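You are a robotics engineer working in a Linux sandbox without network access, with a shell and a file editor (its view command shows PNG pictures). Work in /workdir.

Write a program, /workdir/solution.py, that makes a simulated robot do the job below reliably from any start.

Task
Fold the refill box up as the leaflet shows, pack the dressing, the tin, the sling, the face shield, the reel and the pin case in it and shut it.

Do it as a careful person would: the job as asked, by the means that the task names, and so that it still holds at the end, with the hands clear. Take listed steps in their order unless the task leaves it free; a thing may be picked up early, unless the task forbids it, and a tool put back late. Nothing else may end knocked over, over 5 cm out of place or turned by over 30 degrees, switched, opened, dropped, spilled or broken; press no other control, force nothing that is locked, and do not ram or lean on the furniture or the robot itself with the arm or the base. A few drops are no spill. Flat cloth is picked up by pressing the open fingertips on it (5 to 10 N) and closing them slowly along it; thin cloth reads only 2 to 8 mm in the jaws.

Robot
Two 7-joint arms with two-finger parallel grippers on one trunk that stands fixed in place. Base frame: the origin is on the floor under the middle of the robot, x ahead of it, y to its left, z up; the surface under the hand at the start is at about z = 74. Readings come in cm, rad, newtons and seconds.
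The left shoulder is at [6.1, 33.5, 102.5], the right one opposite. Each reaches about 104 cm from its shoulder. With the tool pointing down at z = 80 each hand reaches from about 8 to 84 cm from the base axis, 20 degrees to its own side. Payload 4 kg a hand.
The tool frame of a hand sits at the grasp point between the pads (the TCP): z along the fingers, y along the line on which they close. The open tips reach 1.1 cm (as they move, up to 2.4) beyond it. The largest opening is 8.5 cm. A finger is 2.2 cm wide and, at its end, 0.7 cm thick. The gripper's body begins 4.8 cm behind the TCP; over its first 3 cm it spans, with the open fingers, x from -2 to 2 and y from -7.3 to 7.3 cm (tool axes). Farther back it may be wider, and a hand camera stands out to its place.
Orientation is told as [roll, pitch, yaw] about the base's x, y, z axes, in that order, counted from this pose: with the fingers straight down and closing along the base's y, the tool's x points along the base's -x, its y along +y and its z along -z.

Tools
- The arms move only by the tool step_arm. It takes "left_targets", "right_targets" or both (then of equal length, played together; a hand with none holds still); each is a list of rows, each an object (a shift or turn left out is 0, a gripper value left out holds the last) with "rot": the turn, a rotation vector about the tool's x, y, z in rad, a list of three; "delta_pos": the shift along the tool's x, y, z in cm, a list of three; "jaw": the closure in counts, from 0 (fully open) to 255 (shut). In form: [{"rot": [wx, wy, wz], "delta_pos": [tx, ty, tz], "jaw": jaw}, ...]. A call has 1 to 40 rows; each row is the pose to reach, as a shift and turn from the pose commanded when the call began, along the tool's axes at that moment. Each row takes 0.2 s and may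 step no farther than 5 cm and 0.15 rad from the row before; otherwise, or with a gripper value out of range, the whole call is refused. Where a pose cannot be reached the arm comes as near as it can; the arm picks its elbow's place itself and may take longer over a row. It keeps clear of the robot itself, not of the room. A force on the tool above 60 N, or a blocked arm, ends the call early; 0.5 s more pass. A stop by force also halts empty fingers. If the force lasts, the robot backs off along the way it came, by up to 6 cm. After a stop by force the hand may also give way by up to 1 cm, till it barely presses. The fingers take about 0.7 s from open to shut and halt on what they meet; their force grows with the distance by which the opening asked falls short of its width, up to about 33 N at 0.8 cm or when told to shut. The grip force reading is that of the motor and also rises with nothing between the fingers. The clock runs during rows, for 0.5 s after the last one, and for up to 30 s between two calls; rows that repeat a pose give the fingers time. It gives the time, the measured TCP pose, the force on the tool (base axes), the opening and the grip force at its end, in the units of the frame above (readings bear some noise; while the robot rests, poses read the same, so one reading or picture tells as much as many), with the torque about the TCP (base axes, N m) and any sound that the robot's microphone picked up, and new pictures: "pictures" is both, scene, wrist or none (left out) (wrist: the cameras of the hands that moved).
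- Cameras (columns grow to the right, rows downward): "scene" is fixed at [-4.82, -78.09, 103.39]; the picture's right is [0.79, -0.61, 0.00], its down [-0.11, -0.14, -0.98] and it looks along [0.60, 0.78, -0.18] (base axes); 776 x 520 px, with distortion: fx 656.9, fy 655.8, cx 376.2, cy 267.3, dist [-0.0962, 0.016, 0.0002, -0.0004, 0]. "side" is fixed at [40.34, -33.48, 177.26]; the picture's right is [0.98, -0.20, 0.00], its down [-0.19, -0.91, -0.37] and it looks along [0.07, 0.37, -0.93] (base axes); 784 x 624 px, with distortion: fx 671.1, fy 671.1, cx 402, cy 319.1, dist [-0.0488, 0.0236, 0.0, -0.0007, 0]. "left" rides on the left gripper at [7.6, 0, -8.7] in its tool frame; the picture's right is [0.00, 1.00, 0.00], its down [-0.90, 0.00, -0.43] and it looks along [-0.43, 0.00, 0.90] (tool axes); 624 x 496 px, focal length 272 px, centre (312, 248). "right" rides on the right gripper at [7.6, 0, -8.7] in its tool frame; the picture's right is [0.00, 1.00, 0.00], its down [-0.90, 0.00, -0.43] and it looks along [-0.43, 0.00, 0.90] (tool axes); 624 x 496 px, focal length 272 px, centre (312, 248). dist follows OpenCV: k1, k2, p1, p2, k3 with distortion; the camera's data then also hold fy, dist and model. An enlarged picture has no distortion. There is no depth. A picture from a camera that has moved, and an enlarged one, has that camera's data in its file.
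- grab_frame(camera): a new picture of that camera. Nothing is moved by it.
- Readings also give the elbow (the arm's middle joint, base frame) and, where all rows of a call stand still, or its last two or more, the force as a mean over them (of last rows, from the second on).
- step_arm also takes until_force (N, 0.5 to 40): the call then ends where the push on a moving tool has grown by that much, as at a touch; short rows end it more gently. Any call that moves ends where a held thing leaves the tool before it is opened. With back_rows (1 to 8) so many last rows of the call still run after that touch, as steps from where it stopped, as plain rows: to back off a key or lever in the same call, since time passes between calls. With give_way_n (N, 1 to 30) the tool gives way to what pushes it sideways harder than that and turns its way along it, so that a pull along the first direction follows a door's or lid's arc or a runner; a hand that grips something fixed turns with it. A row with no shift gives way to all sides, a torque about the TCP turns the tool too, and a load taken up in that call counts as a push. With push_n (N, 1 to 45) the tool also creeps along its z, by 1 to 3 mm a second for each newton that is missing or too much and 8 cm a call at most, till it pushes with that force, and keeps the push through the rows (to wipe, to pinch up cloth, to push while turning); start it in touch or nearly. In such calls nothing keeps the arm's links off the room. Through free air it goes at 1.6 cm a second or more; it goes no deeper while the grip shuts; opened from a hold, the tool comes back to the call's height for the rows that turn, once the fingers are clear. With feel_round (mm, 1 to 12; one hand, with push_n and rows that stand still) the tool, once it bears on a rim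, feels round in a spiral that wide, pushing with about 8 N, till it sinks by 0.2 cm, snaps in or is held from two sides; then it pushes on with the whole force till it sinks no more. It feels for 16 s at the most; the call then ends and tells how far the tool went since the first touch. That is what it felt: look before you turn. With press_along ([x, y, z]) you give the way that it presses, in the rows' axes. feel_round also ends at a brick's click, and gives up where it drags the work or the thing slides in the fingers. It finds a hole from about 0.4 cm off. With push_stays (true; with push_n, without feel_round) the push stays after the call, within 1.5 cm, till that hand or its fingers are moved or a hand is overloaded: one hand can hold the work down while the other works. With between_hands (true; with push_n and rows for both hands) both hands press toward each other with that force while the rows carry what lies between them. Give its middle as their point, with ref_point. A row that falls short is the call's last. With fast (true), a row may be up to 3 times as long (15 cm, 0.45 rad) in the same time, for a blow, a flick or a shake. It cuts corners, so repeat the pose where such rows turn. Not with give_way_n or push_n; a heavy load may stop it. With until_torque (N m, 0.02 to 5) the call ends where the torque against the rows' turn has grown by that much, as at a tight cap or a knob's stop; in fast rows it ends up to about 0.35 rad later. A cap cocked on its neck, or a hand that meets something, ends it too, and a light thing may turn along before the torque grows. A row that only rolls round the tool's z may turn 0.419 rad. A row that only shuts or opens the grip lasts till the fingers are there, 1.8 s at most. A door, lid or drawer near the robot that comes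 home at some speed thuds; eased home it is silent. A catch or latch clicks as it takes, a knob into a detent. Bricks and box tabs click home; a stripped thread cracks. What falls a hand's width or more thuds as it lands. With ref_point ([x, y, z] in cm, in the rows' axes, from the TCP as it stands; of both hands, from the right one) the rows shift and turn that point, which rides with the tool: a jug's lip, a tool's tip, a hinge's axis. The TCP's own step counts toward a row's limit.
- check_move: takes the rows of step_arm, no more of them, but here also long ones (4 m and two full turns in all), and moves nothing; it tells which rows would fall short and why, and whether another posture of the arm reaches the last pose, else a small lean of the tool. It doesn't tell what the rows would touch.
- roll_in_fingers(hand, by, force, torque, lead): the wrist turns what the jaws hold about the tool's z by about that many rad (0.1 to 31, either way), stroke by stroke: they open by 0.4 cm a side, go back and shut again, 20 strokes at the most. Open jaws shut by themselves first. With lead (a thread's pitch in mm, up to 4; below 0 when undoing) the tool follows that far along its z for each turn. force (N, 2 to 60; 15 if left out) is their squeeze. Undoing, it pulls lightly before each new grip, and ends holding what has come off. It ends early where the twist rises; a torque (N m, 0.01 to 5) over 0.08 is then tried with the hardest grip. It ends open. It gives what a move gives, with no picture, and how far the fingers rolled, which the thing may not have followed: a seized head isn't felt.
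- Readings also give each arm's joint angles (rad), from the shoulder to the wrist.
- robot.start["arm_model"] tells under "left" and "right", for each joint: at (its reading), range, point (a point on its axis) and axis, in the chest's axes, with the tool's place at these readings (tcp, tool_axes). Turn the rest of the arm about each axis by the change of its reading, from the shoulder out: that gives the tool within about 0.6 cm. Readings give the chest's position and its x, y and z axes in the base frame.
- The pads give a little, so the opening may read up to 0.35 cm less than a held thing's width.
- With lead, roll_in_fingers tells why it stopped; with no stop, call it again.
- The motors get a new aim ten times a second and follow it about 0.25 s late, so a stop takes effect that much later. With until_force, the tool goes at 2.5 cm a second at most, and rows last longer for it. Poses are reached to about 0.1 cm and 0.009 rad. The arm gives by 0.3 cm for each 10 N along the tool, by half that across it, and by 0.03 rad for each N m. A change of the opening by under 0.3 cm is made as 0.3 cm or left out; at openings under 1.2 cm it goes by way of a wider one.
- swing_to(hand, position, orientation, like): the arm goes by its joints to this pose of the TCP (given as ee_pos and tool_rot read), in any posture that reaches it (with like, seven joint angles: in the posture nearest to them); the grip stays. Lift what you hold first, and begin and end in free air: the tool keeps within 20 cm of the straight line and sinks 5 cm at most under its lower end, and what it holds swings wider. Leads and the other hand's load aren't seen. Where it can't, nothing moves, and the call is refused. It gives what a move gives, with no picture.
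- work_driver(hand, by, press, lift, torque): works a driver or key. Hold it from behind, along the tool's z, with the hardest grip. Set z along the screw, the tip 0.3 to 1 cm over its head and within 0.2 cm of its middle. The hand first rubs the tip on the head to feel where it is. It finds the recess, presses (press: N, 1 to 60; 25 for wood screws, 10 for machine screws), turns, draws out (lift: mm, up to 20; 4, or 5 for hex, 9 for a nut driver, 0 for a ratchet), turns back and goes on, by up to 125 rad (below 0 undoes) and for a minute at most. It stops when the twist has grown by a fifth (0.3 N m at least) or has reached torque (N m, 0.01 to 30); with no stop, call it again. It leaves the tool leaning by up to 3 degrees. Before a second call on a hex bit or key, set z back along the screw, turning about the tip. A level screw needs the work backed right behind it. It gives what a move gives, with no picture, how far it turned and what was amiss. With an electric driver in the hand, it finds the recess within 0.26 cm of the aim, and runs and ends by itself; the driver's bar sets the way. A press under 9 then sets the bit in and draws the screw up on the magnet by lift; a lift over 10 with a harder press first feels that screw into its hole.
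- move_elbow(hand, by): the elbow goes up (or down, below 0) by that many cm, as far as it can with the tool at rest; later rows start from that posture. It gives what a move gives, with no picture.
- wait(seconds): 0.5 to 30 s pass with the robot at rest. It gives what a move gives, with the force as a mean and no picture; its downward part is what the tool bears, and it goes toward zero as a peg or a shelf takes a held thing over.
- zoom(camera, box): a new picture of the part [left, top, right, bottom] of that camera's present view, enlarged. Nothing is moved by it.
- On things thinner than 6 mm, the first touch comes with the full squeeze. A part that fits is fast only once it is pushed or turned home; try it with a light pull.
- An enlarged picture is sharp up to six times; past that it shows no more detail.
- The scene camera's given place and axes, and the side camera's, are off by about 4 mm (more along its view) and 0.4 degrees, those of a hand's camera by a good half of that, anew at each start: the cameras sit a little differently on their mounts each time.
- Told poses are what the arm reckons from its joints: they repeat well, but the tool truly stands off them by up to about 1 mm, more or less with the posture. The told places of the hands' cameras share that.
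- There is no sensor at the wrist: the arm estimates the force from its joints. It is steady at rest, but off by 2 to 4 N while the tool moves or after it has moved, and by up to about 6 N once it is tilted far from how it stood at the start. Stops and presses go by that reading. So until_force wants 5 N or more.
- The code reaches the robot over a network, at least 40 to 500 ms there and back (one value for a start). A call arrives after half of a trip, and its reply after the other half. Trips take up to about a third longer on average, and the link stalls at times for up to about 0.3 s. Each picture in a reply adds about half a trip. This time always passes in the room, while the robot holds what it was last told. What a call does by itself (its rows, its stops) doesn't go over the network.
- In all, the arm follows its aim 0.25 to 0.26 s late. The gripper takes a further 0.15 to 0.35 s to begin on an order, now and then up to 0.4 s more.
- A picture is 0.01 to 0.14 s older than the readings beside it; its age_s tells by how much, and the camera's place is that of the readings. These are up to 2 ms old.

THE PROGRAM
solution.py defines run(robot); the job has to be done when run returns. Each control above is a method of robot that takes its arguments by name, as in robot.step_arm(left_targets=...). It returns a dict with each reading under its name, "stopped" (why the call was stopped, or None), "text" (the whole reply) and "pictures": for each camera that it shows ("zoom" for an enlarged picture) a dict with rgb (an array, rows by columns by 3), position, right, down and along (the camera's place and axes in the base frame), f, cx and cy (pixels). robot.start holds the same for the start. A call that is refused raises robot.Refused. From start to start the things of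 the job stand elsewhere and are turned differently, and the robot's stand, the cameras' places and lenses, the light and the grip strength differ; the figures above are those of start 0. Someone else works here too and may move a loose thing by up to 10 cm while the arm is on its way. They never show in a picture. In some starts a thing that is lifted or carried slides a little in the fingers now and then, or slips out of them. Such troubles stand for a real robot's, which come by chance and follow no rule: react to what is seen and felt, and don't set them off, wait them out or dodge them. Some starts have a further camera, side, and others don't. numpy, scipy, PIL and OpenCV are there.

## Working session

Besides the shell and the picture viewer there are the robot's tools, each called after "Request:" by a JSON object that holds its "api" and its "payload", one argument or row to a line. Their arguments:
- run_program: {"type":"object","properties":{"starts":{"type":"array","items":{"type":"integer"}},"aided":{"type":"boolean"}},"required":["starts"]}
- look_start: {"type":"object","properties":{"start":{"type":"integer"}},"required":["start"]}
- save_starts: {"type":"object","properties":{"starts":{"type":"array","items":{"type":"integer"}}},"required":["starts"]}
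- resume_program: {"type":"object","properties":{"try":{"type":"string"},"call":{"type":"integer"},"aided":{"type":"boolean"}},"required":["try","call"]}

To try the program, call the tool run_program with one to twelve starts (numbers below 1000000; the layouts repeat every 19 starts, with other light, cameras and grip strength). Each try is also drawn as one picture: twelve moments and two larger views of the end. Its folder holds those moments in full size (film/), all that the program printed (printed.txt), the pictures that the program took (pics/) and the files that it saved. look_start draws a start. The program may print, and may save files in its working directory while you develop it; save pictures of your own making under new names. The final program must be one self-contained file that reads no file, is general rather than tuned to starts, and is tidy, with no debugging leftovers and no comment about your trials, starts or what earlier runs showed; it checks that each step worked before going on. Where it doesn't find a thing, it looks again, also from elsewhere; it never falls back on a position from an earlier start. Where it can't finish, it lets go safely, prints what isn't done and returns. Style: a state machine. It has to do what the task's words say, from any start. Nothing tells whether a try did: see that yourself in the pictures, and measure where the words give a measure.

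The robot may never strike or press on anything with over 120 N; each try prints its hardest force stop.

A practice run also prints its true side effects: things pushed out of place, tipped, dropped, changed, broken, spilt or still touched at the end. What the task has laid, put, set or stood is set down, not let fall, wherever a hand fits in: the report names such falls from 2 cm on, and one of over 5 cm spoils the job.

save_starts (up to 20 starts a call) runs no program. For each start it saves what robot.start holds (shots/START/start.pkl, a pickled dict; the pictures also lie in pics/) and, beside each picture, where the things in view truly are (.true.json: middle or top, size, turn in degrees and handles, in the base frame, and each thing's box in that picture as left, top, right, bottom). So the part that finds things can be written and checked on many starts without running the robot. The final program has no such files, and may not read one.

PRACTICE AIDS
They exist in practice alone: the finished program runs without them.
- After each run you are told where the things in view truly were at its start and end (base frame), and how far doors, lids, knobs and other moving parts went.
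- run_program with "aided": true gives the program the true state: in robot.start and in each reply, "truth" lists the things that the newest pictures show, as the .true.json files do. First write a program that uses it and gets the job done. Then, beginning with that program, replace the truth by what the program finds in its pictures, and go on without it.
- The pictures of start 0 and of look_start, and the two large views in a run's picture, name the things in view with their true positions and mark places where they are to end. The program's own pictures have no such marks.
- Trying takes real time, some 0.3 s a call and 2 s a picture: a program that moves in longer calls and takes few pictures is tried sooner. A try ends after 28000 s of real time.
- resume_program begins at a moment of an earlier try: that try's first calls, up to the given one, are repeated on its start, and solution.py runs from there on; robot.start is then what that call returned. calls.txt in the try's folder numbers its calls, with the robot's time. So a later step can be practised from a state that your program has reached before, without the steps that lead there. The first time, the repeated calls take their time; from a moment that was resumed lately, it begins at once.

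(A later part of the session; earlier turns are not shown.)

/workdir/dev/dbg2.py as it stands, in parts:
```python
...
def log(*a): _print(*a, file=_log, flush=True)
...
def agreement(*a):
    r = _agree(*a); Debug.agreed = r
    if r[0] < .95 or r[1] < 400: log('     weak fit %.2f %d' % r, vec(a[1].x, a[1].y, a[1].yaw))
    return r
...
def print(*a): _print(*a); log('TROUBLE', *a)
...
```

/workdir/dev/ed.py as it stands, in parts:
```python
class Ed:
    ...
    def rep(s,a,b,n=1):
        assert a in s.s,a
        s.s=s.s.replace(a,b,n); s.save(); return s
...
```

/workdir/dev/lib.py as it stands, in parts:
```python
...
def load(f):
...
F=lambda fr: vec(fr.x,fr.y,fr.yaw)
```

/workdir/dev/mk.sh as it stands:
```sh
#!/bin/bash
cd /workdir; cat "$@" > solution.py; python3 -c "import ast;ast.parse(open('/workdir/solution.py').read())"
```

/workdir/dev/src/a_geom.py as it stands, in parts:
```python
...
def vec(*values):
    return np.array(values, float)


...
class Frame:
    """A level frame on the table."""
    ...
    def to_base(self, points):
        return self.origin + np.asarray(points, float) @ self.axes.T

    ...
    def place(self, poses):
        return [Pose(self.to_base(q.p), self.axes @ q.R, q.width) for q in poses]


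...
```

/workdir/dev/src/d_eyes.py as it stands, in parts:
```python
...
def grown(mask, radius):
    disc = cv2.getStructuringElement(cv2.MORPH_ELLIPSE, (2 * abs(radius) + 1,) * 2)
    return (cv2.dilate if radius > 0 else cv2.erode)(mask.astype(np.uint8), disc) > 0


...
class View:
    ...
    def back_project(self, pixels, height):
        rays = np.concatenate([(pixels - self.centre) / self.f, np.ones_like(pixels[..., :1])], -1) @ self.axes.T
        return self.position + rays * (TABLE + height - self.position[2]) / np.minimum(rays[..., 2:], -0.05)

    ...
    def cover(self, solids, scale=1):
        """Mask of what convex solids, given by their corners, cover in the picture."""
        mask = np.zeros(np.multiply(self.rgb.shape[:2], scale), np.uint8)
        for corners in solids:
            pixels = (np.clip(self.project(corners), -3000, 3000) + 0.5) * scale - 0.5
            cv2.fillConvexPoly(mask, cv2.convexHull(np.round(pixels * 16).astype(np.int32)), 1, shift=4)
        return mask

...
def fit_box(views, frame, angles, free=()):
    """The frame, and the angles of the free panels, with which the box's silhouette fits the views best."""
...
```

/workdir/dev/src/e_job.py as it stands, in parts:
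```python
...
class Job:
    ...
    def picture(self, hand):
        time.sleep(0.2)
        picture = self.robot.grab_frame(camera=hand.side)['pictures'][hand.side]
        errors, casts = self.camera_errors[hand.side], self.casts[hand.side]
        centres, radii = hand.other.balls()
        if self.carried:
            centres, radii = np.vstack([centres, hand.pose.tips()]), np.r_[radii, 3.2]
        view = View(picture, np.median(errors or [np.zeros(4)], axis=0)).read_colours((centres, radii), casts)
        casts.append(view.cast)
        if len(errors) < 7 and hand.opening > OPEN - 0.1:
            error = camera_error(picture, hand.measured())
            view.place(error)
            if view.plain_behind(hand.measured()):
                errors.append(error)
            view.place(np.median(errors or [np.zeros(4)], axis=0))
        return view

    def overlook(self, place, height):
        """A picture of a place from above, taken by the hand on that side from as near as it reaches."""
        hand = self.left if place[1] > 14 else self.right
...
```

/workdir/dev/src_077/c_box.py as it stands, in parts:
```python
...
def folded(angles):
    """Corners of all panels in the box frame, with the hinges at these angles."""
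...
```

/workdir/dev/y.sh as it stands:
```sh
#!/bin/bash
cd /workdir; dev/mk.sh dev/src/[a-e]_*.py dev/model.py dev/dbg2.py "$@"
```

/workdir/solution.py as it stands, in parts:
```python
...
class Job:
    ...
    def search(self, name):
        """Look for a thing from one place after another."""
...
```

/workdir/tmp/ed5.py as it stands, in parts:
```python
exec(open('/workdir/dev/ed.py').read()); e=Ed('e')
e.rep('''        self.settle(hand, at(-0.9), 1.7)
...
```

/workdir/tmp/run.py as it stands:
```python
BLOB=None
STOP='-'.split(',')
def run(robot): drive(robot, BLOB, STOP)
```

```bash
cd /workdir && cat dev/r.sh; ls dev; cat dev/dbg.py 2>/dev/null | head -150
```

```text
#!/bin/bash
# r.sh <snapshot pkl or -> <stop states, comma separated, or -> [extra py file]
cd /workdir
{ if [ "$1" = - ]; then echo "BLOB=None"; else echo "BLOB='$(base64 -w0 $1)'"; fi
  echo "STOP='$2'.split(',')"; echo "def run(robot): drive(robot, BLOB, STOP)"; } > tmp/run.py
dev/y.sh tmp/run.py $3
base.py
clean_077.py
clean_081.py
dbg.py
dbg2.py
e1.py
e10.py
e11.py
e12.py
e13.py
e14.py
e15.py
e16.py
e17.py
e18.py
e19.py
e2.py
e20.py
e21.py
e22.py
e23.py
e3.py
e4.py
e5.py
e6.py
e7.py
e8.py
e9.py
ed.py
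f1.py
fake.py
g.sh
l.sh
layouts.py
lib.py
m.sh
mk.sh
model.py
noway.py
ops.py
p.py
prim.py
r.sh
rect.py
seg.sh
sheet.py
src
src_069
src_073
src_077
v.py
x.sh
y.sh

# ---- development only
np.set_printoptions(precision=2, suppress=True, linewidth=200)
_log = open('log.txt', 'w')
def log(*a): print(*a, file=_log, flush=True)
class Spy:
    def __init__(s, robot):
        s.r = robot; s.start = robot.start; s.Refused = robot.Refused; s.n = 0; s.truth = robot.start.get('truth'); s.last = dict(robot.start); s.known = {}; s.note()
        if 'arm_model' not in s.start: s.start = {**s.start, **MODEL}
    def note(s):
        for x in s.truth or []: s.known[x['name'].replace('refill box ', '')] = dict(x, n=s.n)
    def __getattr__(s, name):
        def f(**kw):
            r = getattr(s.r, name)(**kw); s.n += 1; s.last.update(r)
            if r.get('truth'): s.truth = r['truth']; s.note()
            ex = [l for l in r['text'].split('\n') if not l.startswith(('time', 'left_', 'right_', 'chest', 'left joints', 'right joints')) and 'times; it has' not in l and 'force on the tool changed' not in l and l.strip() and name not in ('zoom', 'grab_frame')]
            if ex: log('      (%d %s)' % (s.n, name), ' / '.join(ex)[:300])
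            return r
        return f
    def frame(s):
        b = s.known['refill box']; ax = [v for k, v in s.known.items() if k in ('front wall', 'back wall') and v['n'] == b['n']]
        return Frame(b['centre'][0], b['centre'][1], b['yaw'])
    def angles(s):
        ab = lambda k: ''.join(w[0] for w in k.split()).upper()
        t = ' '.join(f"{ab(k)}={v['now']:.0f}" + ('' if v['n'] >= s.known['refill box']['n'] else '?') for k, v in sorted(s.known.items()) if 'now' in v and abs(v['now']) > .5)
        b = s.known.get('refill box')
        return t + (f" box={b['centre']},{b['yaw']:.0f},{b['tilt']}" if b else '')
    def show(s, tag, *hands):
        log(f"[{s.n}] {tag} t={s.last['time']:.0f}", *(f"|{h.side[0]} e={h.measured().p - h.pose.p} F={h.force} w={h.opening:.2f}" for h in hands), s.angles() if s.truth else '')
    def snap(s, P, half=65, cam='scene'):
        if not hasattr(s, '_c') or not isinstance(s.__dict__.get('_c'), dict): s._c = {}
        if cam not in s._c: s._c[cam] = (s.r.start.get('pictures') or {}).get(cam) or s.grab_frame(camera=cam)['pictures'][cam]
        c = s._c[cam]; d = P - np.array(c['position']); z = d @ c['along']; u = c['f'] * (d @ c['right']) / z + c['cx']; v = c['f'] * (d @ c['down']) / z + c['cy']
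        H, Wd = c['rgb'].shape[:2]; hv = half * H / Wd; u = np.clip(u, half, Wd - half); v = np.clip(v, hv, H - hv)
        s.zoom(camera=cam, box=[int(u - half), int(v - hv), int(u + half), int(v + hv)])
def hands(robot):
    rd = dict(robot.start); L, R = Hand(robot, rd, 'left'), Hand(robot, rd, 'right'); L.other, R.other = R, L
    for h in (L, R): h.pose.width = OPEN if h.opening > 8.3 else 0 if h.opening < .5 else h.opening
    return L, R
```

```bash
cd /workdir && cat dev/dbg2.py dev/y.sh; ls runs | tail -30 | tr '\n' ' '; ls runs/083_start234/s*.pkl | head -50 | tr '\n' ' '
```

```text
# ---- development only
import pickle, base64, traceback
np.set_printoptions(precision=2, suppress=True, linewidth=200)
_log = open('log.txt', 'w')
_print = print
def log(*a): _print(*a, file=_log, flush=True)
TRUE_NAME = lambda n: n.replace('near', 'left').replace('far', 'right').replace('flap', 'lid flap').replace('wing', 'lid wing')
def lowest(h):
    p = h.measured(h.opening); return p.tips()[2] - 1.1 * abs(p.R[2, 0]) - p.width / 2 * abs(p.R[2, 1]) - TABLE
class Spy:
    def __init__(s, robot, n=0):
        s.r = robot; s.start = robot.start; s.Refused = robot.Refused; s.n = n; s.truth = robot.start.get('truth'); s.last = dict(robot.start); s.known = {}; s.note(); s.cams = {}
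        if 'arm_model' not in s.start: s.start = {**s.start, **MODEL}
    def note(s):
        for x in s.truth or []: s.known[x['name'].replace('refill box ', '')] = dict(x, n=s.n)
    def __getattr__(s, name):
        def f(**kw):
            r = getattr(s.r, name)(**kw); s.n += 1; s.last.update(r); s.reply = r
            if r.get('truth'): s.truth = r['truth']; s.note()
            ex = [l for l in r['text'].split('\n') if not l.startswith(('time', 'left_', 'right_', 'chest', 'left joints', 'right joints')) and 'times; it has' not in l and 'force on the tool changed' not in l and l.strip() and name not in ('zoom', 'grab_frame')]
            if ex: log('      (%d %s)' % (s.n, name), ' / '.join(ex)[:200])
            return r
        return f
    def angles(s):
        if 'refill box' not in s.known: return ''
        ab = lambda k: ''.join(w[0] for w in k.split()).upper(); b = s.known['refill box']
        t = ' '.join(f"{ab(k)}={v['now']:.0f}" for k, v in sorted(s.known.items()) if 'now' in v and abs(v['now']) > .5 and v['n'] >= b['n'])
        return t + f" box={b['centre'][0]},{b['centre'][1]},{b['yaw']:.0f}" + (f",z{b['centre'][2]},t{b['tilt']}" if b['tilt'] else '')
    def show(s, tag, *hands):
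        log(f"[{s.n}] {tag} t={s.last['time']:.0f}", *(f"|{h.side[0]} e={h.measured().p - h.pose.p} F={h.force} w={h.opening:.2f} g={h.readings[h.side + '_grasp_force']:.0f} z={lowest(h):.2f}" for h in hands), s.angles())
    def snap(s, P, half=65, cam='scene'):
        if cam not in s.cams: s.cams[cam] = (s.r.start.get('pictures') or {}).get(cam) or s.grab_frame(camera=cam)['pictures'][cam]
        c = s.cams[cam]; d = P - np.array(c['position']); z = d @ c['along']; u = c['f'] * (d @ c['right']) / z + c['cx']; v = c['f'] * (d @ c['down']) / z + c['cy']
        H, Wd = c['rgb'].shape[:2]; hv = half * H / Wd; u = np.clip(u, half, Wd - half); v = np.clip(v, hv, H - hv)
        s.zoom(camera=cam, box=[int(u - half), int(v - hv), int(u + half), int(v + hv)])
VERBOSE = True; SNAP = None
_follow = Hand.follow
def follow(self, poses, *a, **k):
    try: return _follow(self, poses, *a, **k)
    finally:
        if SNAP and VERBOSE and SNAP[0](self): self.robot.snap(Debug.job.box.to_base(SNAP[1]), SNAP[2])
        if VERBOSE: self.robot.show('  ' + '/'.join(f.name for f in traceback.extract_stack()[-3:-1]), self)
Hand.follow = follow
_agree = agreement
def agreement(*a):
    r = _agree(*a); Debug.agreed = r
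    if r[0] < .95 or r[1] < 400: log('     weak fit %.2f %d' % r, vec(a[1].x, a[1].y, a[1].yaw))
    return r
def plain(x):
    if isinstance(x, Hand): return ('#hand', x.side)
    if isinstance(x, (Frame, Pose, Table)): return ('#' + type(x).__name__, plain(x.__dict__))
    if isinstance(x, dict): return {k: plain(v) for k, v in x.items()}
    if isinstance(x, (list, tuple)): return type(x)(plain(v) for v in x)
    return x
def unplain(x, job):
    if isinstance(x, tuple) and x and isinstance(x[0], str) and x[0].startswith('#'):
        if x[0] == '#hand': return getattr(job, x[1])
        o = object.__new__(globals()[x[0][1:]]); o.__dict__.update(unplain(x[1], job)); return o
    if isinstance(x, dict): return {k: unplain(v, job) for k, v in x.items()}
    if isinstance(x, (list, tuple)): return type(x)(unplain(v, job) for v in x)
    return x
class Debug(Job):
    def picture(self, hand):
        v = super().picture(hand); S = self.robot; p = dict(S.reply['pictures'][hand.side]); p['rgb'] = cv2.imencode('.png', p['rgb'])[1]
        pickle.dump(dict(picture=p, side=hand.side, casts=self.casts[hand.side][:-1], error=np.median(self.camera_errors[hand.side] or [np.zeros(4)], axis=0), balls=(lambda c, r: (np.vstack([c, hand.pose.tips()]), np.r_[r, 3.2]) if self.carried else (c, r))(*hand.other.balls()), pose=plain(hand.measured()), opening=hand.opening,
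                         box=self.box and (self.box.x, self.box.y, self.box.yaw), angles=dict(self.angles), known=S.known, by=[f.name for f in traceback.extract_stack()[-4:-1]]), open('v%03d.pkl' % S.n, 'wb'))
        return v
    def locate(self, views, free=(), guesses=()):
        super().locate(views, free, guesses); S = self.robot; t = S.known.get('refill box'); b = self.box
        log(f'[{S.n}] LOOK', vec(b.x, b.y, b.yaw), 'err', vec(b.x - t['centre'][0], b.y - t['centre'][1], b.yaw - t['yaw']) if t else '', '%.2f %d' % self.agreed,
            *(f"{n}={self.angles[n]:.0f}({S.known.get(TRUE_NAME(n), {}).get('now', np.nan):.0f})" for n in free))
    def save(self, state):
        skip = ('robot', 'left', 'right', 'readings', 'arm', 'other', 'kin')
        d = {k: plain({a: b for a, b in o.__dict__.items() if a not in skip}) for k, o in (('job', self), ('left', self.left), ('right', self.right))}
        pickle.dump(dict(d, state=state, n=self.robot.n, known=self.robot.known), open('s%03d.pkl' % self.robot.n, 'wb'))
        self.robot.show('STATE ' + state)
    def load(self, blob):
        d = pickle.loads(base64.b64decode(blob))
        for k, o in (('job', self), ('left', self.left), ('right', self.right)): o.__dict__.update(unplain(d[k], self))
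        self.mishaps = collections.Counter(self.mishaps); self.picks = collections.Counter(self.picks); self.spot = self.spot or (self.table and self.box); self.robot.n = d['n']; self.robot.known = {**d['known'], **self.robot.known}
        return d['state']

def drive(robot, blob=None, stop=(), state=None, prepare=None):
    j = Debug(Spy(robot)); first = j.load(blob) if blob else 'survey'; state = state or first
    Debug.job = j
    if prepare: prepare(j)
    try:
        while state:
            j.save(state)
            if state in stop: break
            state = j.step(state) if hasattr(j, 'step') else getattr(j, state)()
        else: j.save('end')
    except Exception:
        log(traceback.format_exc(limit=-3)); j.robot.show('EXC', j.left, j.right)
    return j
_travel = Hand.travel
def travel(self, work, *a, **k):
    try: return _travel(self, work, *a, **k)
    except Trouble as e:
        if 'no free way' in str(e):
            pickle.dump(dict(readings={k: v for k, v in self.readings.items() if k not in ('pictures', 'truth')}, side=self.side, work=plain(list(work)), pose=plain(self.pose), other=plain(self.other.pose), walls=self.walls, a=a, k=k), open('noway%03d.pkl' % self.robot.n, 'wb'))
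        raise
Hand.travel = travel
def print(*a): _print(*a); log('TROUBLE', *a)
_spot = Job.spot_things
def spot(self, view):
    seen = _spot(self, view); K = self.robot.known
    log(f'[{self.robot.n}] THINGS', *(f"{n[:4]}={vec(f.x - K[n]['centre'][0], f.y - K[n]['centre'][1], wrap(f.yaw - K[n]['yaw'], 180) * (n != 'reel')).round(1)}" if n in K else f'{n[:4]}@{vec(f.x, f.y, f.yaw).round(1)}' for n, f in seen.items()))
    return seen
Job.spot_things = spot
#!/bin/bash
cd /workdir; dev/mk.sh dev/src/[a-e]_*.py dev/model.py dev/dbg2.py "$@"
081_start191 081_start195 081_start197 081_start198 081_start199 081_start200 081_start201 081_start202 081_start203 081_start204 081_start205 081_start206 082_start197 082_start200 082_start207 082_start209 082_start210 082_start211 082_start212 082_start213 082_start214 082_start215 083_start215 083_start217 083_start218 083_start221 083_start234 083_start236 083_start240 083_start253 runs/083_start234/s000.pkl runs/083_start234/s007.pkl runs/083_start234/s031.pkl runs/083_start234/s087.pkl runs/083_start234/s101.pkl runs/083_start234/s115.pkl runs/083_start234/s129.pkl runs/083_start234/s139.pkl runs/083_start234/s170.pkl runs/083_start234/s176.pkl runs/083_start234/s191.pkl runs/083_start234/s203.pkl runs/083_start234/s234.pkl runs/083_start234/s244.pkl runs/083_start234/s261.pkl runs/083_start234/s270.pkl runs/083_start234/s280.pkl runs/083_start234/s287.pkl runs/083_start234/s296.pkl runs/083_start234/s304.pkl runs/083_start234/s313.pkl runs/083_start234/s320.pkl runs/083_start234/s329.pkl runs/083_start234/s337.pkl runs/083_start234/s346.pkl runs/083_start234/s354.pkl runs/083_start234/s363.pkl runs/083_start234/s370.pkl runs/083_start234/s379.pkl runs/083_start234/s393.pkl runs/083_start234/s396.pkl runs/083_start234/s403.pkl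 runs/083_start234/s405.pkl runs/083_start234/s411.pkl runs/083_start234/s413.pkl runs/083_start234/s419.pkl runs/083_start234/s421.pkl runs/083_start234/s427.pkl runs/083_start234/s429.pkl runs/083_start234/s435.pkl runs/083_start234/s437.pkl runs/083_start234/s443.pkl runs/083_start234/s447.pkl 
```

```bash
cd /workdir && cat > tmp/t2.py <<'EOF'
exec(open('/workdir/dev/lib.py').read())
import os
for run in sorted(glob.glob('runs/083_start*')+glob.glob('runs/082_start2[01][79012345]')):
    ss=sorted(glob.glob(run+'/s*.pkl'))
    if len(ss)<3: continue
    d=pickle.load(open(ss[2],'rb')); edge=d['job']['table'][1]['edge']
    vs=sorted(glob.glob(run+'/v*.pkl'))
    for f in vs:
        e=pickle.load(open(f,'rb'))
        if 'check_lid' not in e['by']: continue
        v,e=load(f); b=Frame(*e['box']); A=e['angles']; out=[]
        for mask in (0,1):
            if mask: v.card[v.back_project(v.pixels,0)[...,0]<edge]*=0.1
            fr,an=fit_box([v],b,A,('back wall','lid'))
            out.append('%.0f %.0f %.2f %d'%(an['back wall'],an['lid'],*agreement([v],fr,an)))
        print(f,edge,F(b),e['side'],out,flush=True)
        break
EOF
python3 tmp/t2.py
```

```text
runs/082_start200/v354.pkl 30.5 [49.32 12.98  1.06] right ['88 90 1.00 832', '88 90 1.00 832']
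runs/082_start207/v372.pkl 30.5 [49.3  12.32 -0.06] right ['89 90 1.00 853', '89 90 1.00 853']
runs/082_start209/v435.pkl 25.5 [47.73 12.25  0.38] right ['89 90 1.00 831', '89 90 1.00 831']
runs/082_start210/v374.pkl 20.0 [47.88 12.12 -0.75] right ['88 90 1.00 818', '88 90 1.00 818']
runs/082_start211/v373.pkl 20.5 [48.18 12.7  -0.81] right ['89 90 1.00 844', '89 90 1.00 844']
runs/082_start212/v394.pkl 20.0 [47.73 12.2  -0.5 ] right ['90 90 1.00 752', '90 90 1.00 752']
runs/082_start213/v373.pkl 25.5 [47.93 12.55 -0.06] right ['89 90 1.00 850', '89 90 1.00 850']
runs/082_start214/v362.pkl 25.5 [48.13 17.47 -0.38] right ['89 90 1.00 816', '89 90 1.00 816']
runs/083_start215/v428.pkl 35.5 [54.75 21.67 -1.44] left ['90 90 1.00 590', '90 90 1.00 590']
runs/083_start217/v391.pkl 37.5 [56.35 12.22  0.44] right ['89 90 1.00 830', '89 90 1.00 830']
runs/083_start218/v378.pkl 21.0 [48.   12.   -1.19] right ['89 90 1.00 814', '89 90 1.00 814']
runs/083_start221/v353.pkl 31.0 [49.93 12.45  1.  ] right ['88 90 1.00 789', '88 90 1.00 789']
runs/083_start234/v396.pkl 35.5 [54.67 21.82 -1.06] left ['88 40 0.94 596', '88 90 1.00 601']
runs/083_start236/v391.pkl 37.5 [56.3  12.65  0.19] right ['90 90 1.00 726', '90 90 1.00 726']
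runs/083_start240/v361.pkl 30.5 [49.77 12.45  0.25] right ['90 90 1.00 819', '90 90 1.00 819']
runs/083_start253/v410.pkl 37.0 [56.55 21.33  0.25] left ['89 90 1.00 665', '89 90 1.00 665']
```

```bash
cd /workdir && cat > tmp/t3.py <<'EOF'
exec(open('/workdir/dev/lib.py').read())
import re
for run in sys.argv[1:]:
    ss=sorted(glob.glob(run+'/s*.pkl'))
    d=pickle.load(open(ss[2],'rb')); edge=d['job']['table'][1]['edge']
    rows=[]
    for l in open(run+'/log.txt'):
        m=re.match(r'\[(\d+)\] LOOK.*? \d\.\d\d \d+ ?(.*)',l)
        if not m: continue
        f=run+'/v%03d.pkl'%int(m[1])
        v,e=load(f)
        if 'recover' in e['by'] or 'survey' in e['by'] or 'slide' in e['by'] or '<listcomp>' in e['by']: continue
        free=re.findall(r'([a-z][a-z ]+)=(-?\d+)\((-?\d+|nan)\)',m[2]); names=tuple(n for n,_,_ in free)
        b=Frame(*e['box']); A=e['angles']; t=e['known']['refill box']; T=vec(*t['centre'][:2],t['yaw'])
        beyond=v.back_project(v.pixels,0)[...,0]<edge
        if not (beyond&(v.card!=0)&grown(v.cover([b.to_base(c) for c in folded(A)]),15)).sum()>200: continue
        out=[]
        for mask in (0,1):
            if mask: v.card[beyond]*=0.1
            fr,an=fit_box([v],b,A,names)
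            out.append('%s %s %.2f %d'%((F(fr)-T).round(2),[round(an[n]) for n in names],*agreement([v],fr,an)))
        print(f[5:],e['by'][-2],[(n,t) for n,_,t in free],' | '.join(out),flush=True)
EOF
(python3 tmp/t3.py runs/083_start215 runs/083_start217 runs/083_start218 > tmp/o1.txt &  python3 tmp/t3.py runs/083_start221 runs/083_start253 runs/083_start240 > tmp/o2.txt; wait); cat tmp/o1.txt tmp/o2.txt | sed -E 's/ +/ /g' | cut -c1-170 | awk 'NR%2==0' | head -70; wc -l tmp/o1.txt tmp/o2.txt
```

```text
083_start215/v079.pkl lift [] [0.1 0.02 0.19] [] 1.00 745 | [0.1 0.02 0.19] [] 1.00 730
083_start215/v089.pkl lift [] [-0.12 -0.05 -0.06] [] 0.99 829 | [-0.1 -0.03 -0.12] [] 1.00 752
083_start215/v101.pkl expect [('inner wall', '26')] [-0.1 0.15 0.19] [20] 1.00 915 | [-0.1 0.15 0.19] [20] 1.00 879
083_start215/v119.pkl lift [] [-0.1 0.18 0.25] [] 0.99 840 | [-0.1 0.18 0.25] [] 1.00 760
083_start215/v132.pkl expect [('inner wall', '84')] [-0.03 0.05 -0.06] [84] 1.00 866 | [-0.03 0.05 -0.06] [84] 1.00 832
083_start215/v154.pkl lift [] [ 0.05 -0.08 -0.25] [] 0.99 910 | [ 0.05 -0.1 -0.19] [] 1.00 870
083_start215/v181.pkl lift [] [-0.15 -0. 0.56] [] 0.99 819 | [-0.15 0.02 0.5 ] [] 1.00 799
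083_start217/v056.pkl expect [('far back ear', '88')] [-0.1 -0.15 -0.31] [86] 1.00 953 | [-0.1 -0.15 -0.31] [86] 1.00 949
083_start217/v076.pkl lift [] [-0.08 0.05 0.38] [] 1.00 774 | [-0.08 0.05 0.38] [] 1.00 754
083_start217/v086.pkl lift [] [-0.1 0.1 0.25] [] 0.99 863 | [-0.1 0.1 0.25] [] 1.00 794
083_start217/v098.pkl expect [('inner wall', '84')] [-0.13 -0.12 0.25] [84] 0.99 857 | [-0.1 -0.12 0.25] [84] 1.00 829
083_start217/v106.pkl expect [('front wall', '34')] [-0.08 0.03 0.06] [34] 1.00 793 | [-0.08 0.03 0.06] [34] 1.00 771
083_start217/v367.pkl hold [] [-0.15 0.2 -0.19] [] 1.00 841 | [-0.15 0.17 -0.06] [] 1.00 796
083_start221/v064.pkl lift [] [ 0.15 -0.03 0.81] [] 1.00 732 | [ 0.15 -0.03 0.81] [] 1.00 725
083_start221/v074.pkl lift [] [ 0.05 -0. -0.06] [] 0.98 797 | [ 0.05 -0. -0.06] [] 1.00 753
083_start221/v086.pkl expect [('inner wall', '84')] [ 0.07 -0.05 -0.19] [84] 0.99 776 | [ 0.07 -0.05 -0.19] [84] 1.00 759
083_start221/v094.pkl expect [('front wall', '34')] [ 0.07 -0.03 0.25] [35] 0.99 710 | [ 0.07 -0.03 0.25] [35] 1.00 699
083_start221/v234.pkl put [] [ 0.15 -0.03 0.69] [] 1.00 419 | [ 0.13 -0. 0.56] [] 1.00 400
083_start221/v250.pkl put [] [0. 0.05 0.19] [] 0.98 663 | [0. 0.05 0.19] [] 1.00 649
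083_start221/v267.pkl put [] [ 0. 0.05 -0.25] [] 0.99 916 | [ 0. 0.05 -0.25] [] 1.00 906
083_start221/v284.pkl put [] [ 0. 0.07 -0.25] [] 1.00 949 | [ 0. 0.07 -0.25] [] 1.00 938
083_start221/v301.pkl put [] [ 0.03 0.03 -0.06] [] 1.00 697 | [ 0.03 0.03 -0.06] [] 1.00 689
083_start221/v318.pkl put [] [-0.1 0. 0.25] [] 1.00 530 | [-0.05 0. 0.12] [] 1.00 448
083_start221/v326.pkl check_contents [] [ 0.03 -0.05 0. ] [] 1.00 779 | [ 0.03 -0.02 -0.12] [] 1.00 731
083_start253/v074.pkl hold [] [ 0.03 -0.12 -0.31] [] 1.00 1250 | [ 0.03 -0.12 -0.31] [] 1.00 1209
083_start253/v087.pkl expect [('near front ear', '89')] [ 0.15 -0.05 0.06] [90] 1.00 788 | [ 0.15 -0.05 0.06] [90] 1.00 772
083_start253/v095.pkl expect [('inner wall', '24')] [0.08 0.05 0.25] [18] 0.99 899 | [0.08 0.05 0.25] [18] 1.00 832
083_start253/v118.pkl hold [] [ 0.05 -0.15 -0.06] [] 1.00 1319 | [ 0.05 -0.15 -0.06] [] 1.00 1255
083_start253/v129.pkl expect [('front wall', '33')] [ 0.1 -0.1 -0.75] [35] 1.00 804 | [ 0.08 -0.05 -0.69] [34] 1.00 787
083_start253/v165.pkl lift [] [-0.05 -0.05 0.62] [] 0.99 863 | [-0.05 -0.05 0.62] [] 1.00 842
083_start240/v046.pkl expect [('far back ear', '88')] [-0.1 0.05 -0.31] [87] 1.00 973 | [-0.1 0.05 -0.31] [87] 1.00 973
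083_start240/v066.pkl lift [] [ 0.13 -0. 0.31] [] 1.00 756 | [ 0.13 -0. 0.31] [] 1.00 755
083_start240/v082.pkl expect [('inner wall', '30')] [0.12 0.02 0. ] [27] 0.99 831 | [0.12 0.02 0. ] [27] 1.00 785
083_start240/v090.pkl lift [] [ 0.02 -0.15 -0.06] [] 0.99 847 | [ 0.02 -0.15 0. ] [] 1.00 832
083_start240/v116.pkl lift [] [-0.07 0.08 0.31] [] 0.99 800 | [-0.07 0.08 0.31] [] 1.00 788
083_start240/v247.pkl put [] [0.1 0.03 0.69] [] 1.00 616 | [0.1 0.03 0.62] [] 1.00 584
083_start240/v264.pkl put [] [0.02 0.15 0. ] [] 1.00 796 | [0.02 0.15 0. ] [] 1.00 782
083_start240/v282.pkl put [] [-0.05 0.1 0. ] [] 1.00 917 | [-0.05 0.1 0. ] [] 1.00 916
083_start240/v298.pkl put [] [-0.05 0.1 -0.06] [] 1.00 928 | [-0.05 0.13 -0.12] [] 1.00 922
083_start240/v316.pkl put [] [0. 0.05 0.06] [] 1.00 787 | [0. 0.05 0.06] [] 1.00 776
083_start240/v332.pkl put [] [0.03 0.12 0.56] [] 1.00 687 | [0.08 0.12 0.56] [] 1.00 588
083_start240/v337.pkl hold [] [-0.07 0.1 0.06] [] 0.99 802 | [-0.07 0.1 0.06] [] 0.99 778
  26 tmp/o1.txt
  58 tmp/o2.txt
  84 total
```

```bash
cd /workdir && cp -r dev/src dev/src_083 && python3 - <<'EOF'
exec(open('/workdir/dev/ed.py').read())
e=Ed('e')
e.rep("""            view.place(np.median(errors or [np.zeros(4)], axis=0))
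        return view
""","""            view.place(np.median(errors or [np.zeros(4)], axis=0))
        if self.table:                                                      # the floor may look like card
            view.card[view.back_project(view.pixels, 0)[..., 0] < self.table.edge] *= 0.1
        return view
""")
EOF
cat dev/ed.py; cat dev/src/a_geom.py; dev/r.sh runs/083_start234/s393.pkl -
```

```text
class Ed:
    def __init__(s,n): import glob; s.p=glob.glob(f'/workdir/dev/src/{n}_*.py')[0] if len(n)==1 else n; s.s=open(s.p).read()
    def rep(s,a,b,n=1):
        assert a in s.s,a
        s.s=s.s.replace(a,b,n); s.save(); return s
    def between(s,a,b,new):
        i=s.s.index(a); j=s.s.index(b,i); s.s=s.s[:i]+new+s.s[j:]; s.save(); return s
    def save(s): open(s.p,'w').write(s.s)
import collections
import contextlib
import functools
import itertools
import re
import time

import cv2
import numpy as np
from scipy import ndimage, optimize
from scipy.spatial.transform import Rotation


# ---------------------------------------------------------------- geometry

def vec(*values):
    return np.array(values, float)


EX, EY, UP = np.eye(3)
TOOL_DOWN = np.diag([-1.0, 1.0, -1.0])
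HALF_TURN = np.diag([-1.0, -1.0, 1.0])
TABLE = 74.0


def unit(v):
    return np.asarray(v, float) / np.linalg.norm(v)


def sin(degrees):
    return np.sin(np.radians(degrees))


def cos(degrees):
    return np.cos(np.radians(degrees))


def heading(degrees):
    return vec(cos(degrees), sin(degrees), 0)


def turn(rotvec):
    return Rotation.from_rotvec(rotvec).as_matrix()


def rotvec(R):
    return Rotation.from_matrix(R).as_rotvec()


def yawed(degrees):
    return turn(UP * np.radians(degrees))


def wrap(angle, period=360):
    return (angle + period / 2) % period - period / 2


def tool_axes(along, across):
    z = unit(along)
    y = unit(across - z * (across @ z))
    return np.column_stack([np.cross(y, z), y, z])


def leaning(toward, degrees):
    """Direction of the fingers when the wrist leans that way from the vertical."""
    return -UP * cos(degrees) - unit(toward) * sin(degrees)


class Frame:
    """A level frame on the table."""

    def __init__(self, x, y, yaw):
        self.x, self.y, self.yaw = x, y, yaw
        self.origin, self.axes = vec(x, y, TABLE), yawed(yaw)

    def to_base(self, points):
        return self.origin + np.asarray(points, float) @ self.axes.T

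    def to_local(self, points):
        return (np.asarray(points, float) - self.origin) @ self.axes

    def distance(self, other):
        """How far a point of a thing the size of the box may lie apart in the two frames."""
        return np.linalg.norm(self.origin - other.origin) + 0.3 * abs(wrap(self.yaw - other.yaw))

    def place(self, poses):
        return [Pose(self.to_base(q.p), self.axes @ q.R, q.width) for q in poses]


# ---------------------------------------------------------------- gripper and arm models

OPEN = 8.5
CAMERA = vec(7.6, 0, -8.7)
USUAL_POSTURE = vec(0, 0.5, -0.7, 1.5, 0.35, 1.3)
JOINT_GIVE = vec(1.1, 1.2, 1.1, 1.0, 2.8, 2.8, 2.8) * 1e-5     # rad per N cm


def tip_reach(width):
    """How far the fingertips stand beyond the TCP at this opening."""
    return 5.7 * np.sqrt(1 - (width / 11.4 - 0.108) ** 2) - 3.28


class Pose:
    """Place and axes of the TCP, with the opening of the jaws."""

    def __init__(self, p, R, width):
        self.p, self.R, self.width = p, R, width

    def shifted(self, by):
        return Pose(self.p + by, self.R, self.width)

    def opened(self, width):
        return Pose(self.p, self.R, width)

    def flipped(self):
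        return Pose(self.p, self.R @ HALF_TURN, self.width)

    def tips(self):
        return self.p + self.R[:, 2] * tip_reach(self.width)


def tips_at(point, along, across, width):
    """The pose with the middle between the fingertips at this point."""
    R = tool_axes(along, across)
    return Pose(point - R[:, 2] * tip_reach(width), R, width)


def finger_at(point, along, side, width):
    """The pose with the inner edge of one fingertip, the one toward side, at this point."""
    return tips_at(point - tool_axes(along, side)[:, 1] * width / 2, along, side, width)


def edge_at(point, toward, lean, width):
    """The pose, leaning that way, with the lower edges of both fingertips at this point."""
    toward = unit(toward)
    return tips_at(point - 1.1 * (toward * cos(lean) - UP * sin(lean)), leaning(toward, lean), np.cross(UP, toward), width)


def camera_up(pose):
    return pose if pose.R[2, 0] > 0 else pose.flipped()


def between(a, b, step, angle):
    """Evenly spaced poses after a, up to b."""
    spin = rotvec(a.R.T @ b.R)
    count = int(max(np.linalg.norm(b.p - a.p) / step, np.linalg.norm(spin) / angle) * 0.9999) + 1
    return [Pose(a.p + (b.p - a.p) * t, a.R @ turn(spin * t), b.width) for t in np.arange(1, count + 1) / count]


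def blend(a, b, count):
    """That many poses from a to b, along which the opening changes evenly too."""
    b = b if b.R[:, 1] @ a.R[:, 1] > 0 else b.flipped()
    spin = rotvec(a.R.T @ b.R)
    return [Pose(a.p + (b.p - a.p) * t, a.R @ turn(spin * t), a.width + (b.width - a.width) * t)
            for t in np.arange(1, count + 1) / count]


class Kinematics:
    """One arm, as robot.start describes it."""

    def __init__(self, start, side):
        model = start['arm_model'][side]
        origin, chest = np.array(start['chest position']), np.array(start['chest axes']).T
        self.at = np.array(model['at'])
        self.low, self.high = np.array(model['range']).T
        self.points = np.array(model['point']) @ chest.T + origin
        self.axes = np.array([unit(chest @ a) for a in model['axis']])
        self.skews = [np.cross(np.eye(3), a) for a in self.axes]
        self.shoulder = self.points[1]
        self.tcp = chest @ model['tcp'] + origin
        self.R = Rotation.from_matrix(chest @ np.array(model['tool_axes']).T).as_matrix()

    def forward(self, q):
        R, t, points, axes = np.eye(3), np.zeros(3), [], []
        for axis, skew, point, angle in zip(self.axes, self.skews, self.points, q - self.at):
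            points.append(R @ point + t)
            axes.append(R @ axis)
            step = np.eye(3) + np.sin(angle) * skew + (1 - np.cos(angle)) * skew @ skew
            t, R = t + R @ (point - step @ point), R @ step
        return R @ self.tcp + t, R @ self.R, np.array(points), np.array(axes)

    def solve(self, pose, q):
        """Joint angles near q that reach the pose, or None."""
        for _ in range(40):
            p, R, points, axes = self.forward(q)
            error = np.r_[(pose.p - p) / 30, rotvec(pose.R @ R.T)]
            if np.abs(error).max() < 2e-3:
                return q
            J = np.vstack([np.cross(axes, p - points).T / 30, axes.T])
            change = J.T @ np.linalg.solve(J @ J.T + 2e-3 * np.eye(6), error)
            q = np.clip(q + change * min(1, 0.4 / np.abs(change).max()), self.low + 0.06, self.high - 0.06)
        return None

    def stretch(self, pose):
        """Distance from the shoulder to the wrist with the tool at this pose."""
        return np.linalg.norm(pose.p + pose.R @ self.R.T @ (self.points[5] - self.tcp) - self.shoulder)

    def give(self, q, force, point):
        """Shift and turn of the tool under a force that acts on it at a point."""
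        p, _, points, axes = self.forward(q)
        bend = JOINT_GIVE * (np.cross(axes, point - points) @ force)
        return bend @ np.cross(axes, p - points), bend @ axes

    def balls(self, pose, q):
        """Centres and radii of balls that cover the hand and the forearm."""
        half = pose.width / 2
        hand = [(0, 0, -z, 4.3) for z in (8.5, 12.5, 16.5, 21, 26)]
        hand += [(0, 0, -31, 5.5), (7.6, 0, -9.5, 2.6), (-4, 0, -9.5, 2.3)]
        for s in (-1, 1):
            hand += [(0, s * (half + 0.6), 0.4, 1.3), (0, s * (half + 1), -1.8, 1.6),
                     (0, s * (3.9 + half / 3), -4.6, 2.1), (5.2, s * 2.2, -16, 3.2)]
        hand = np.array(hand)
        joints = self.forward(q)[2]
        forearm = np.linspace(joints[5], joints[3], 5)[1:]
        return np.vstack([pose.p + hand[:, :3] @ pose.R.T, forearm]), np.r_[hand[:, 3], [5.0] * 4]


def gap(a, b):
    """Least distance between two sets of balls."""
    return (np.linalg.norm(a[0][:, None] - b[0], axis=2) - a[1][:, None] - b[1]).min()
```

Request:
{"api": "resume_program", "payload": {
  "try": "083_start234",
  "call": 393,
  "aided": true
}}

```text
start 234: the program ran to its end; ended at 898 s after 5 calls; force stops 0; side effects: none; picture: runs/084_start234/film.png
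truly, at the start (base frame, cm): refill box middle [59.9, 40.1, 74.1], turned 1.0 degrees; dressing middle [43.3, -9.2, 75.3], turned 142.0 degrees; refill box inside top [59.9, 40.2, 74.3], turned 1.0 degrees; tin middle [50.5, -15.2, 75.3], turned 135.0 degrees; sling middle [48.8, -2.6, 75.4], turned 145.0 degrees; face shield middle [54.3, 4.0, 75.3], turned 137.0 degrees; reel middle [56.0, -8.6, 75.2], turned 138.0 degrees; pin case middle [61.5, -2.0, 75.2], turned 141.0 degrees; refill tray middle [52.4, -5.6, 74.6], turned 140.0 degrees; refill box left front ear middle [47.1, 29.5, 74.1], turned to -0.0 degrees (shut 90.0, open 0.0); refill box left side middle [46.8, 39.8, 74.1], turned to 0.0 degrees (shut 90.0, open 0.0); refill box front wall middle [60.2, 29.9, 74.1], turned to -0.0 degrees (shut 90.0, open 0.0); refill box wall top middle [60.2, 27.2, 74.1], turned to -0.0 degrees (shut 90.0, open 0.0); refill box inner wall middle [60.3, 24.4, 74.1], turned to -0.0 degrees (shut 90.0, open 0.0); refill box left back ear middle [46.6, 49.8, 74.1], turned to 0.0 degrees (shut 90.0, open 0.0); refill box back wall middle [59.7, 50.2, 74.1], turned to -0.0 degrees (shut 90.0, open 0.0)
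truly, at the end (base frame, cm): refill box middle [54.8, 21.7, 74.1], turned -1.0 degrees; dressing middle [48.8, 19.5, 75.2], turned 179.0 degrees; tin middle [56.2, 19.0, 75.2], turned 180.0 degrees; sling middle [60.9, 25.1, 75.3], turned 179.0 degrees; face shield middle [54.5, 24.9, 75.2], turned 179.0 degrees; reel middle [62.0, 19.1, 75.1], turned 137.0 degrees; pin case middle [48.5, 25.5, 75.1], turned 179.0 degrees; refill tray middle [52.4, -5.6, 74.6], turned 140.0 degrees; refill box left back ear middle [47.0, 29.2, 76.6], turned to 89.6 degrees (shut 90.0, open 0.0); refill box left front ear middle [46.9, 14.5, 76.6], turned to 89.6 degrees (shut 90.0, open 0.0); refill box wall top middle [54.7, 14.4, 79.1], turned to 86.2 degrees (shut 90.0, open 0.0); refill box back wall middle [55.0, 29.5, 76.6], turned to 87.5 degrees (shut 90.0, open 0.0); refill box front wall middle [54.7, 14.0, 76.6], turned to 89.4 degrees (shut 90.0, open 0.0); refill box inner wall middle [54.7, 14.7, 76.7], turned to 92.9 degrees (shut 90.0, open 0.0); refill box lid flap middle [54.7, 15.2, 76.8], turned to 86.2 degrees (shut 90.0, open 0.0); refill box left lid wing middle [44.8, 22.3, 77.1], turned to 94.2 degrees (shut 90.0, open 0.0)
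truly, parts that move: refill box left front ear turns from 90 (shut) to 0 (open) degrees: -0 at the start, -0 to 172 on the way, 89.6 at the end; refill box left side turns from 90 (shut) to 0 (open) degrees: 0 at the start, 0 to 92 on the way, 89.4 at the end; refill box front wall turns from 90 (shut) to 0 (open) degrees: -0 at the start, -0 to 90.6 on the way, 89.4 at the end; refill box wall top turns from 90 (shut) to 0 (open) degrees: -0 at the start, -0 to 89.5 on the way, 86.2 at the end; refill box inner wall turns from 90 (shut) to 0 (open) degrees: -0 at the start, -0 to 154.5 on the way, 92.9 at the end; refill box left back ear turns from 90 (shut) to 0 (open) degrees: 0 at the start, 0 to 172 on the way, 89.6 at the end; refill box back wall turns from 90 (shut) to 0 (open) degrees: -0 at the start, -0.1 to 90.5 on the way, 87.5 at the end; refill box right front ear turns from 90 (shut) to 0 (open) degrees: -0 at the start, -0 to 172 on the way, 89.6 at the end
```

```bash
cd /workdir && cat dev/src/[a-e]_*.py > solution.py && cp solution.py dev/clean_085.py && python3 - <<'EOF'
import ast,re,collections
s=open('solution.py').read(); t=ast.parse(s)
names=collections.Counter(re.findall(r'[A-Za-z_]\w*',s))
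for n in ast.walk(t):
    if isinstance(n,(ast.FunctionDef,ast.ClassDef)) and names[n.name]<2: print('unused def',n.name)
    if isinstance(n,ast.Name) and isinstance(n.ctx,ast.Store) and names[n.id]<2: print('unused var',n.id,n.lineno)
    if isinstance(n,ast.Attribute) and isinstance(n.ctx,ast.Store) and names[n.attr]<2: print('unused attr',n.attr)
    if isinstance(n,ast.FunctionDef):
        src=collections.Counter(x.id for x in ast.walk(n) if isinstance(x,ast.Name) and isinstance(x.ctx,ast.Load))
        for a in n.args.args:
            if a.arg not in src and a.arg not in('self','_'): print('unused arg',n.name,a.arg)
        for x in ast.walk(n):
            if isinstance(x,ast.Name) and isinstance(x.ctx,ast.Store) and x.id not in src and x.id!='_': print('unused local',n.name,x.id)
print(len(s.split('\n')), max(map(len,s.split('\n'))))
print([l for l in s.split('\n') if re.search(r'truth|debug|open\(|start \d|trial',l)])
EOF
head -12 solution.py; cat dev/mk.sh
```

```text
unused def run
1627 137
[]
import collections
import contextlib
import functools
import itertools
import re
import time

import cv2
import numpy as np
from scipy import ndimage, optimize
from scipy.spatial.transform import Rotation

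#!/bin/bash
cd /workdir; cat "$@" > solution.py; python3 -c "import ast;ast.parse(open('/workdir/solution.py').read())"
```

```bash
cd /workdir && python3 - <<'EOF'
exec(open('/workdir/dev/ed.py').read())
e=Ed('a')
e.rep("import collections\n",'''"""Fold the refill box up, pack the six things in it and shut it.

The job is a state machine (class Job). The hand cameras find the box by fitting a model of its panels to its
silhouette, and the things by their colours. Lengths are in cm and angles in degrees, unless told otherwise.
"""
import collections
''')
EOF
cat dev/src/[a-e]_*.py > solution.py && cp solution.py dev/clean_085.py && python3 -c "import ast;ast.parse(open('solution.py').read())"
```

```text
(no output)
```

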